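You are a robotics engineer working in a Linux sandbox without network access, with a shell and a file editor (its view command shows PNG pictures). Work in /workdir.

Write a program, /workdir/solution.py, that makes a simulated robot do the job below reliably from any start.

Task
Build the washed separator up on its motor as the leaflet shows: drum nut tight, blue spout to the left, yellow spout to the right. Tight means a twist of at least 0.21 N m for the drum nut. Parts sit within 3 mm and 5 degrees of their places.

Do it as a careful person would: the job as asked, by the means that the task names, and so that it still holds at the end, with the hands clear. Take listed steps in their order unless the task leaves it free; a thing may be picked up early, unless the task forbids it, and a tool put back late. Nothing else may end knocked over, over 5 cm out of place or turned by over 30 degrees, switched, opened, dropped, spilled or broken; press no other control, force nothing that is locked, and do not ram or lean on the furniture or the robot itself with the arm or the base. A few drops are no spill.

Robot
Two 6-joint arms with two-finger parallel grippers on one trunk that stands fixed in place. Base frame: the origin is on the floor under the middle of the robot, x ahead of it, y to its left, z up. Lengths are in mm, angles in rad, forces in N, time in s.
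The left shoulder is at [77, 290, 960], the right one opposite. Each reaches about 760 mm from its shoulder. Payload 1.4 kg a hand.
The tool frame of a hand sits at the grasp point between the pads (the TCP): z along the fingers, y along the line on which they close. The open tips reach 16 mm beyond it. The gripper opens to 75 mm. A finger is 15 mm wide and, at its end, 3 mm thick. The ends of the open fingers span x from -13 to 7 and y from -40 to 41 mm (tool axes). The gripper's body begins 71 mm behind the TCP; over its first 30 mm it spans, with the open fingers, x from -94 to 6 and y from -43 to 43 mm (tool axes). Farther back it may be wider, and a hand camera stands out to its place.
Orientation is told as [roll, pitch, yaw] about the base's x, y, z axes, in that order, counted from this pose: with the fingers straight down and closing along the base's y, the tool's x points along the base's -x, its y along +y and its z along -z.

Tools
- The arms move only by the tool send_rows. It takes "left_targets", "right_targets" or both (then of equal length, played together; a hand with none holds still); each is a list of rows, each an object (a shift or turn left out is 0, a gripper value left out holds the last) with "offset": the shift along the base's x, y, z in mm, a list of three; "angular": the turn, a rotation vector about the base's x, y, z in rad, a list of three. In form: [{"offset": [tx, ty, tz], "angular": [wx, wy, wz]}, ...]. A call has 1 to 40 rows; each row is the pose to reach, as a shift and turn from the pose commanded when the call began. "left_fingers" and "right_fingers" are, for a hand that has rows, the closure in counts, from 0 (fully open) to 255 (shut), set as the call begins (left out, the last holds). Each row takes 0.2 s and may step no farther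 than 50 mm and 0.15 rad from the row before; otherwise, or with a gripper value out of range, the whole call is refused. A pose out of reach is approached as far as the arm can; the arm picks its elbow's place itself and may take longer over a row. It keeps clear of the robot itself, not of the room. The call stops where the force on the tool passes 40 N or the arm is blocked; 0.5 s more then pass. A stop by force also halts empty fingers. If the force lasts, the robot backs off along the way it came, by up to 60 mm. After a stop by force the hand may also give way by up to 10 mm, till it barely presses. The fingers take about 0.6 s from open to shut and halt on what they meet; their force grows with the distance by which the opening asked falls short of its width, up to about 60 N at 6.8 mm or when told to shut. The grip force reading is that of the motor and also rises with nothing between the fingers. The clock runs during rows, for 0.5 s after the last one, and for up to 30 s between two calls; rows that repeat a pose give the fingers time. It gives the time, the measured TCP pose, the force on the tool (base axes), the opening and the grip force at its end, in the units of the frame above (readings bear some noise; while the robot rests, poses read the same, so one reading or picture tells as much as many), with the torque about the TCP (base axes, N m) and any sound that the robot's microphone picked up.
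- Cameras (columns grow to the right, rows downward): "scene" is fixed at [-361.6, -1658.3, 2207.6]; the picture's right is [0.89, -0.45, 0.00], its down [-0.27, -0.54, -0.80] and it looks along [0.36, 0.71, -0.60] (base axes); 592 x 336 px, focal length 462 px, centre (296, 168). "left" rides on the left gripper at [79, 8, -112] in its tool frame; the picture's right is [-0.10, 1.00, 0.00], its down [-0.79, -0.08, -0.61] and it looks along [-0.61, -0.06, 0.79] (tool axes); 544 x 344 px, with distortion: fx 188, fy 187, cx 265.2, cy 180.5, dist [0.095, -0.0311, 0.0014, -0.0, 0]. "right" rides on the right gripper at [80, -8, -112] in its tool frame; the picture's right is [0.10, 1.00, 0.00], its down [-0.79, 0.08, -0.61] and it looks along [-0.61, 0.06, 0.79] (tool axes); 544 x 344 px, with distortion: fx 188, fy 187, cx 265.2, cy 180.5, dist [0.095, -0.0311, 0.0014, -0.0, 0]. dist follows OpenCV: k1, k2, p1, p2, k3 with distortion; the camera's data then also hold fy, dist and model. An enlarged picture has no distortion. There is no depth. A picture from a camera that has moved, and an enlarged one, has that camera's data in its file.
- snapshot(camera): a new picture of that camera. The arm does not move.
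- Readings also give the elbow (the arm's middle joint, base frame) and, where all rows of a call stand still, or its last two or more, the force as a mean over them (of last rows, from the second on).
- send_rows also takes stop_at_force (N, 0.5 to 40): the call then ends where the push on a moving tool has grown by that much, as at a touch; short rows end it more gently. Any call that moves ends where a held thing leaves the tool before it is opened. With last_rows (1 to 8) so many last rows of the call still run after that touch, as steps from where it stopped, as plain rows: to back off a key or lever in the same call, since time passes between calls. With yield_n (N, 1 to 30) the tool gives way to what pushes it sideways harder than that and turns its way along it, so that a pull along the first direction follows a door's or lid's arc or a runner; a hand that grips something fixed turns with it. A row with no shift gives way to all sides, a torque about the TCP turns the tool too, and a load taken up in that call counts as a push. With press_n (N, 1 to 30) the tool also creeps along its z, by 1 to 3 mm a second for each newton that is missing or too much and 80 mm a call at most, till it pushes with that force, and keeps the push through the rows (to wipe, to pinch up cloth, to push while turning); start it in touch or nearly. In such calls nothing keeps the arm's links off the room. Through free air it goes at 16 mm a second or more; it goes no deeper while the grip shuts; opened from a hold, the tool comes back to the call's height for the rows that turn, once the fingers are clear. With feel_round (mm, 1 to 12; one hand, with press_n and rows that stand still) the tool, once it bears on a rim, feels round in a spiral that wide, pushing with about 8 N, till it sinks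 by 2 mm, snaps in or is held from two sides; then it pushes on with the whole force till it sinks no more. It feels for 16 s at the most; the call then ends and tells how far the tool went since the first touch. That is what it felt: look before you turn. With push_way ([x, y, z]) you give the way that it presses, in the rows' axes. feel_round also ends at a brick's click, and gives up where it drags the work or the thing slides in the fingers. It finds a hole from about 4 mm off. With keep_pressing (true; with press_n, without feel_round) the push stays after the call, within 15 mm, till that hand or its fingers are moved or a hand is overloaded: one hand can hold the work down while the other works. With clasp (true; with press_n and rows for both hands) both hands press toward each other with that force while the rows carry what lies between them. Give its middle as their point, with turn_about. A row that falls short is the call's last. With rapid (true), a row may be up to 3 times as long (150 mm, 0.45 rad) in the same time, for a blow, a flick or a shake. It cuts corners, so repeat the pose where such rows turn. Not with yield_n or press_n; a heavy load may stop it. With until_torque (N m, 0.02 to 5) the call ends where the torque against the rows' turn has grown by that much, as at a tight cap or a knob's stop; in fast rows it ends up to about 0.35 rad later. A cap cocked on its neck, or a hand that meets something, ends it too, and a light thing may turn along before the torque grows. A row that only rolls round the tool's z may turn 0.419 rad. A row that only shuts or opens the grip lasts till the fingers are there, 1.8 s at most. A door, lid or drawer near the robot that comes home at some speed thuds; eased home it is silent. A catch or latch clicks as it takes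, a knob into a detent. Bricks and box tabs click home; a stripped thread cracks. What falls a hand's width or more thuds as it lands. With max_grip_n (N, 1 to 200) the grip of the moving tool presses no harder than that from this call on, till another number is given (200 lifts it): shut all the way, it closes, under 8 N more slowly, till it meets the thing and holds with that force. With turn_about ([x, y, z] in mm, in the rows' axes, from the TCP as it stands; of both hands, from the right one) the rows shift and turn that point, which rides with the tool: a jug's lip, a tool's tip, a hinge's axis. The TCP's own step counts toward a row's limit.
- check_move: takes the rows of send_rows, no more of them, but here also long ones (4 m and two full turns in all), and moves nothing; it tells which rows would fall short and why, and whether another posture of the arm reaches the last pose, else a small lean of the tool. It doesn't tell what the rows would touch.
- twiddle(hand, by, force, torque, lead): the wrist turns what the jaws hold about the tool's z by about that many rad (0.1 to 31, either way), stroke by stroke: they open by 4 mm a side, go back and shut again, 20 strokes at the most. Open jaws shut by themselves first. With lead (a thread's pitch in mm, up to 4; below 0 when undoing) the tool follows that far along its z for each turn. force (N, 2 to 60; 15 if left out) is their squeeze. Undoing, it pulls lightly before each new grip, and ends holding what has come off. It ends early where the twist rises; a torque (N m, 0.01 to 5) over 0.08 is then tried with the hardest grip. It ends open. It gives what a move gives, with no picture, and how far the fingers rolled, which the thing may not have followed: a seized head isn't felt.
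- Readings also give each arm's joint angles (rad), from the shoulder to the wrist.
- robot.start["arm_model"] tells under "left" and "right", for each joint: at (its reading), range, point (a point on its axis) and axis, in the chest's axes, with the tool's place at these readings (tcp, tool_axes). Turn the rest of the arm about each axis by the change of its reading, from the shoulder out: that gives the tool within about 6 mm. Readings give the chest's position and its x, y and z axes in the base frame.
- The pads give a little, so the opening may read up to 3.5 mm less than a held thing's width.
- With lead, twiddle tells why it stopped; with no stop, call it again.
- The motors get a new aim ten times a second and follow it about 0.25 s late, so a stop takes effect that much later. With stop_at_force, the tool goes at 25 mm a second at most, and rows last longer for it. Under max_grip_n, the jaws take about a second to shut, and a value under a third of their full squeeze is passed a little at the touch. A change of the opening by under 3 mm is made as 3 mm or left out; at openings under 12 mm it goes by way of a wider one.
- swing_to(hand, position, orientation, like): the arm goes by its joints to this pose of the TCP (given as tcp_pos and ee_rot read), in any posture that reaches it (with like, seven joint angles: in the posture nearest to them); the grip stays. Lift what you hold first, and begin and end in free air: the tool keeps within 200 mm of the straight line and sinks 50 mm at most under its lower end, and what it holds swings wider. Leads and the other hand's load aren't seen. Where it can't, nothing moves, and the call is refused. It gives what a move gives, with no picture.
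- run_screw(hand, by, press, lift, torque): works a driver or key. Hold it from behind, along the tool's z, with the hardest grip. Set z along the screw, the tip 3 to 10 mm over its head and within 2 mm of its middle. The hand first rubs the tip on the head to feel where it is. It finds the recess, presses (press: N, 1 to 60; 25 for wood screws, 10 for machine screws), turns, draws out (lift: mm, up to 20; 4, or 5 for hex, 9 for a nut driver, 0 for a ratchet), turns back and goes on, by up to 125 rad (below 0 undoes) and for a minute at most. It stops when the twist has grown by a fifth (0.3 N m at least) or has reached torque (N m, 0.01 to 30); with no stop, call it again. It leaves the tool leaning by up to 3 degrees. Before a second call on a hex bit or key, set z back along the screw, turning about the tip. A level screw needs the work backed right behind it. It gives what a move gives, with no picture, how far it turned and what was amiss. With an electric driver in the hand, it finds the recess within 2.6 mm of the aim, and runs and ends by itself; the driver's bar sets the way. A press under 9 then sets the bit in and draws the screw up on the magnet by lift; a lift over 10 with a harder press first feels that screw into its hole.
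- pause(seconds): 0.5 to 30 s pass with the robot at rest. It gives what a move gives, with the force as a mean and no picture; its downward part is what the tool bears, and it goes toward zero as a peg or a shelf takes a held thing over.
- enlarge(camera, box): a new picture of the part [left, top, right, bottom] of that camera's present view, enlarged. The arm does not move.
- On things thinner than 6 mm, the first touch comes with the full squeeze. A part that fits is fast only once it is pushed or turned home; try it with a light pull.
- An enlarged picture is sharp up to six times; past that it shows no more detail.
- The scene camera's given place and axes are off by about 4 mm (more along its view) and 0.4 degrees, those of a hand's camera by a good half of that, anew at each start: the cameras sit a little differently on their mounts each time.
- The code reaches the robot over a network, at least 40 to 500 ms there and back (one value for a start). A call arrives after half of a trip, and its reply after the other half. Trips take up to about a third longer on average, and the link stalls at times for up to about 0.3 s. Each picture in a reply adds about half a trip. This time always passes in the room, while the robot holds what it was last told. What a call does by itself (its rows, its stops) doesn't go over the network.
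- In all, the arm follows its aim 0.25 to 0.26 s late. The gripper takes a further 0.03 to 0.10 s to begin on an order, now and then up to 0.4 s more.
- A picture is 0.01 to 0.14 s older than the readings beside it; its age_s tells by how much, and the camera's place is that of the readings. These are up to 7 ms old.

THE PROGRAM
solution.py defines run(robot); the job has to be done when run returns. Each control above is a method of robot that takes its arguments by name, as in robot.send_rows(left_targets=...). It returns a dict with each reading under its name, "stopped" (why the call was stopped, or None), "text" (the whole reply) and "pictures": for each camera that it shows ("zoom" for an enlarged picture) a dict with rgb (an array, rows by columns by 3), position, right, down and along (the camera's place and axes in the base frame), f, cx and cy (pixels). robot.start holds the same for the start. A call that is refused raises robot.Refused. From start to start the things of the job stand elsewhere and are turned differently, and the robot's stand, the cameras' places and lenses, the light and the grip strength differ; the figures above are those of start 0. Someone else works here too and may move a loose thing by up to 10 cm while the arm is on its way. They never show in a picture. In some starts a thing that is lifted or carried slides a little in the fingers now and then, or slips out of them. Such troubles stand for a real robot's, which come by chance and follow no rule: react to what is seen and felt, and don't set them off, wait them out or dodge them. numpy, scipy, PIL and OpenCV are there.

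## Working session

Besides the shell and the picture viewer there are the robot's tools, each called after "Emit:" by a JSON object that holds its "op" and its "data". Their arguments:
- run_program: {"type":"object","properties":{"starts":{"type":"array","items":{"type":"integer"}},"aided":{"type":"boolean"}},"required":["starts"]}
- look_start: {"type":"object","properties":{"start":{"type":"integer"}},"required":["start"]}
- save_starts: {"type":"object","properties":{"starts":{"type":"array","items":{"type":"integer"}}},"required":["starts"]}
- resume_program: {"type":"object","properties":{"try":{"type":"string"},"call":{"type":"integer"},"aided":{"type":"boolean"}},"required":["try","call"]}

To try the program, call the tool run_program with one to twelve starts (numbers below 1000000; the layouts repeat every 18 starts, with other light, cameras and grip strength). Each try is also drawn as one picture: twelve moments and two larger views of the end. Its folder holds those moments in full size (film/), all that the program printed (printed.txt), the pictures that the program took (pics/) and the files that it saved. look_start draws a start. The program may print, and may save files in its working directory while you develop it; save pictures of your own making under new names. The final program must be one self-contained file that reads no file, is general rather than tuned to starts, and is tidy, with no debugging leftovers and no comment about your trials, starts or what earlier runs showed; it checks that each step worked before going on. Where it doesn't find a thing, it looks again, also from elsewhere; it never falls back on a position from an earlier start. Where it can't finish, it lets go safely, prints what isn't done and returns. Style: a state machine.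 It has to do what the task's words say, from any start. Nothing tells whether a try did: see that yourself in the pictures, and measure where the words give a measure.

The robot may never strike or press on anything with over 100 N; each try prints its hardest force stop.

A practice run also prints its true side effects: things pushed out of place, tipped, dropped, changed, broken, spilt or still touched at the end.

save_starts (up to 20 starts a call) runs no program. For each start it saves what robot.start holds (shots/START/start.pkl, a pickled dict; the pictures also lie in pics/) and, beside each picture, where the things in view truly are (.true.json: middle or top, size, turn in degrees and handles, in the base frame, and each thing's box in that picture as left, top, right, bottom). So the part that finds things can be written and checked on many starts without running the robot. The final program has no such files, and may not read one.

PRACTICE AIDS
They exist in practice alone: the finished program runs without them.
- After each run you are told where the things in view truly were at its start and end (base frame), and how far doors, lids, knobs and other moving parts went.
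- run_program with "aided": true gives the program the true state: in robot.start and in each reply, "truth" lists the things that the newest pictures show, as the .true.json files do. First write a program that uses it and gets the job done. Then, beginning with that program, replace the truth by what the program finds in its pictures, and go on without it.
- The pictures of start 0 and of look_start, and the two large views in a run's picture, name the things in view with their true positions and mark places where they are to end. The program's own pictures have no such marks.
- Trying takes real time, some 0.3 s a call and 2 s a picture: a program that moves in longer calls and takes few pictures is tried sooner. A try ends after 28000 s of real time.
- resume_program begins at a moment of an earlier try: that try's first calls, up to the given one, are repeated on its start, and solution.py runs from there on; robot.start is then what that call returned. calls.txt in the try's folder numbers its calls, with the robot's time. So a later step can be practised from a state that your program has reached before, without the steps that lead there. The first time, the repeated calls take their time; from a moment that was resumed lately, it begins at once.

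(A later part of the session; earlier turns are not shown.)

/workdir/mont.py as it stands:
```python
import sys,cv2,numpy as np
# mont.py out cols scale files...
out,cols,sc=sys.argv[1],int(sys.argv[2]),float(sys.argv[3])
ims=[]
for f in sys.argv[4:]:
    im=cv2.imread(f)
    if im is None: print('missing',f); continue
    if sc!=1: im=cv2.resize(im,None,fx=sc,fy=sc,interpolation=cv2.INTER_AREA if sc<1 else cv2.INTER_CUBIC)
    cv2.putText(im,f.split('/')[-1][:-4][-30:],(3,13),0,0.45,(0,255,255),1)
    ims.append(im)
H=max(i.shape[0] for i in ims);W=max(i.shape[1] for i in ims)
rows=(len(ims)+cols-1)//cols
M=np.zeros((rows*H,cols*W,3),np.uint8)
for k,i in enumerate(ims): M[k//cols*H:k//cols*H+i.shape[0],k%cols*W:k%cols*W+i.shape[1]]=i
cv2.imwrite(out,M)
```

```bash
cd /workdir && cmp solution.py runs/041_start145/solution.py && echo same-as-run; python3 - <<'EOF'
from PIL import Image, ImageDraw
S=range(136,146)
M=Image.new('RGB',(4*480,3*290))
for k,s in enumerate(S):
    im=Image.open('runs/041_start%d/film.png'%s).convert('RGB').crop((0,610,640,990)).resize((480,285))
    ImageDraw.Draw(im).text((4,4),str(s),fill=(0,255,255)); M.paste(im,(k%4*480,k//4*290))
M.save('v/a.png')
EOF
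python3 mont.py v/b.png 6 0.55 $(ls runs/041_start144/pics/*.png | tail -30); grep -n -i "stop\|force" runs/041_start138/calls.txt | head; for s in 136 137 138 142 145; do echo $s; cut -c1-90 runs/041_start$s/printed.txt; done
```

```text
same-as-run
136
Trouble in state grasp: the float chamber is not in the hand
Trouble in state carry: the milk bowl is not in the hand
Trouble in state check: the milk bowl is not in its place
The separator is built.
137
Trouble in state approach: the drum base is not where it was
Trouble in state insert: the cone disc does not go in
Trouble in state carry: the arm was stopped: stopped in row 4 (left hand): the held thing 
Trouble in state grasp: the drum nut is not in the hand
The separator is built.
138
Trouble in state insert: the cone disc does not go in
Trouble in state check: the float is off the middle
The separator is built.
142
Trouble in state approach: the drum cover is not where it was
Trouble in state carry: the arm was stopped: stopped in row 7 (left hand): the held thing 
Trouble in state grasp: the hand does not get to the yellow spout
The separator is built.
145
Trouble in state grasp: the drum cover is not in the hand
Trouble in state carry: the arm was stopped: stopped in row 8 (left hand): the held thing 
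The separator is built.
```

View /workdir/v/a.png

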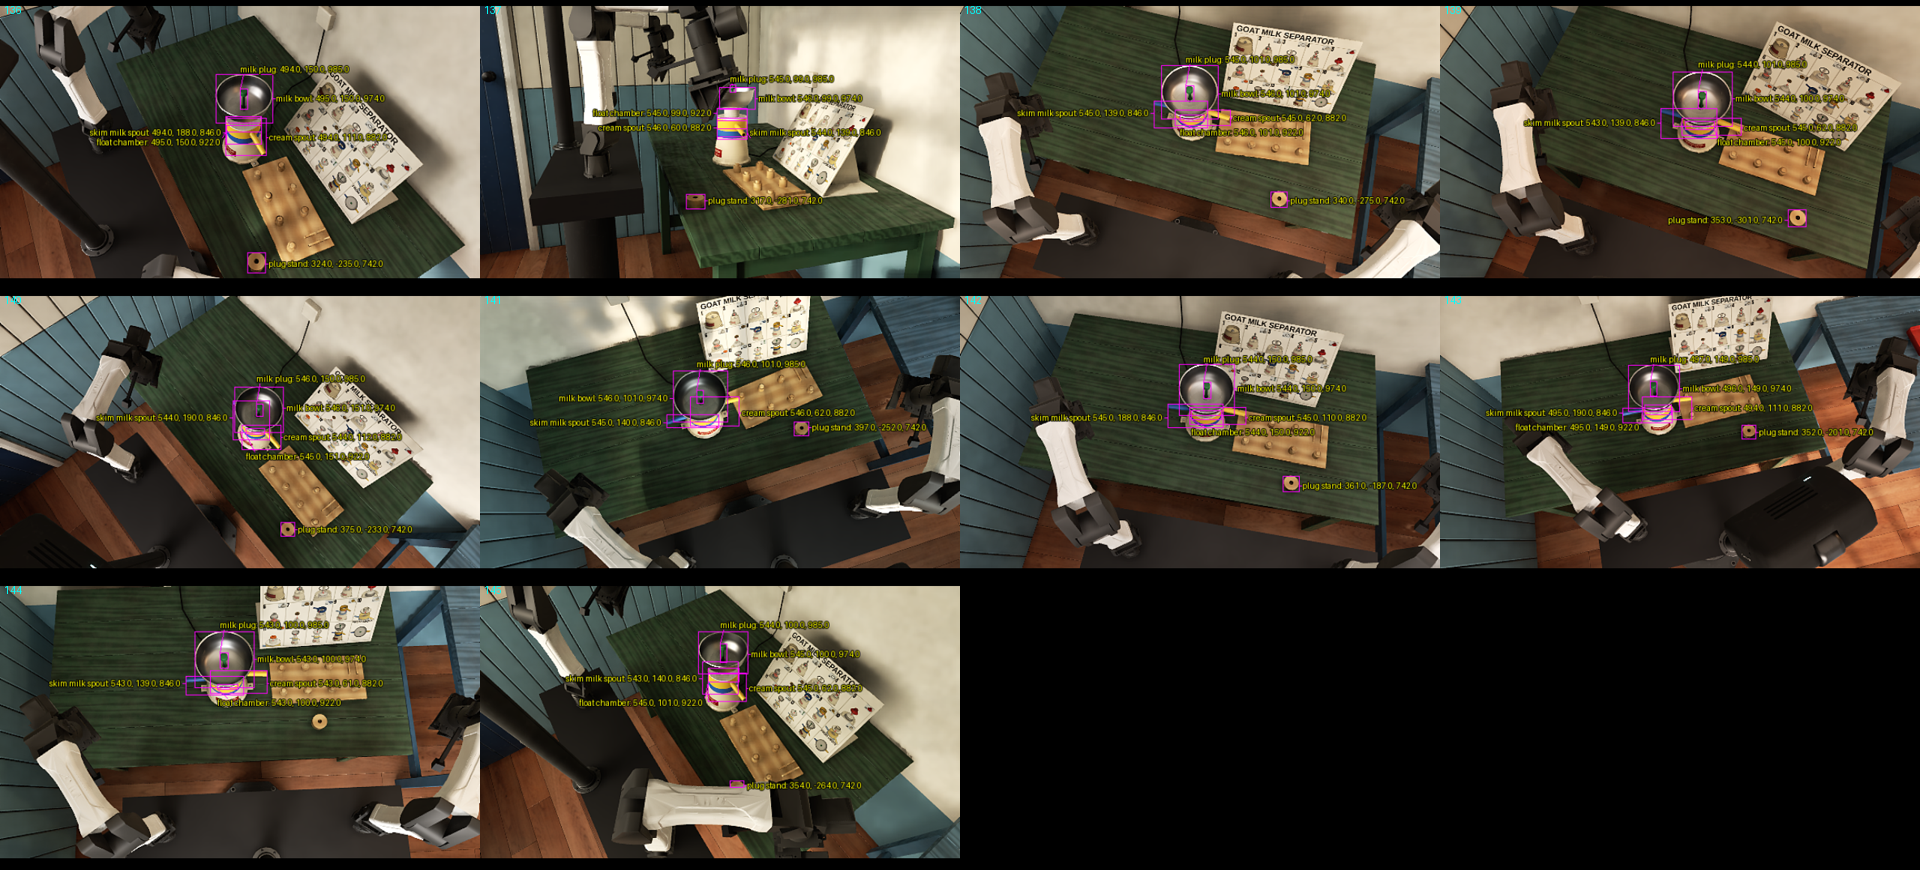

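View /workdir/v/b.png

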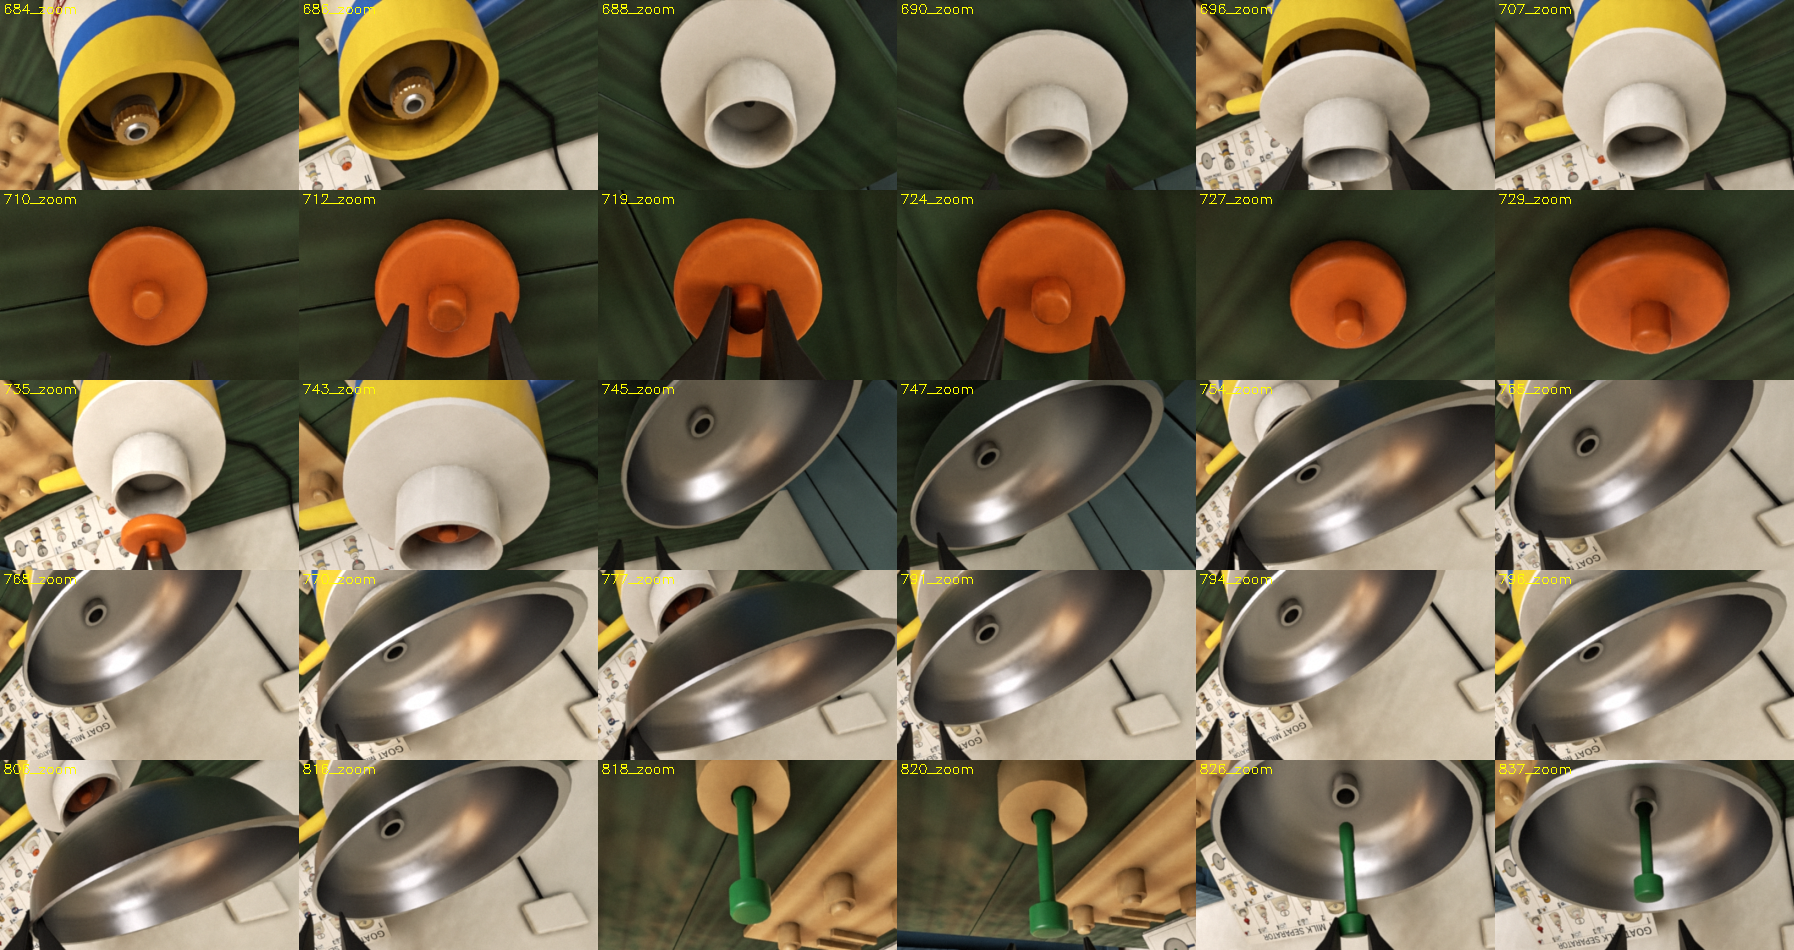

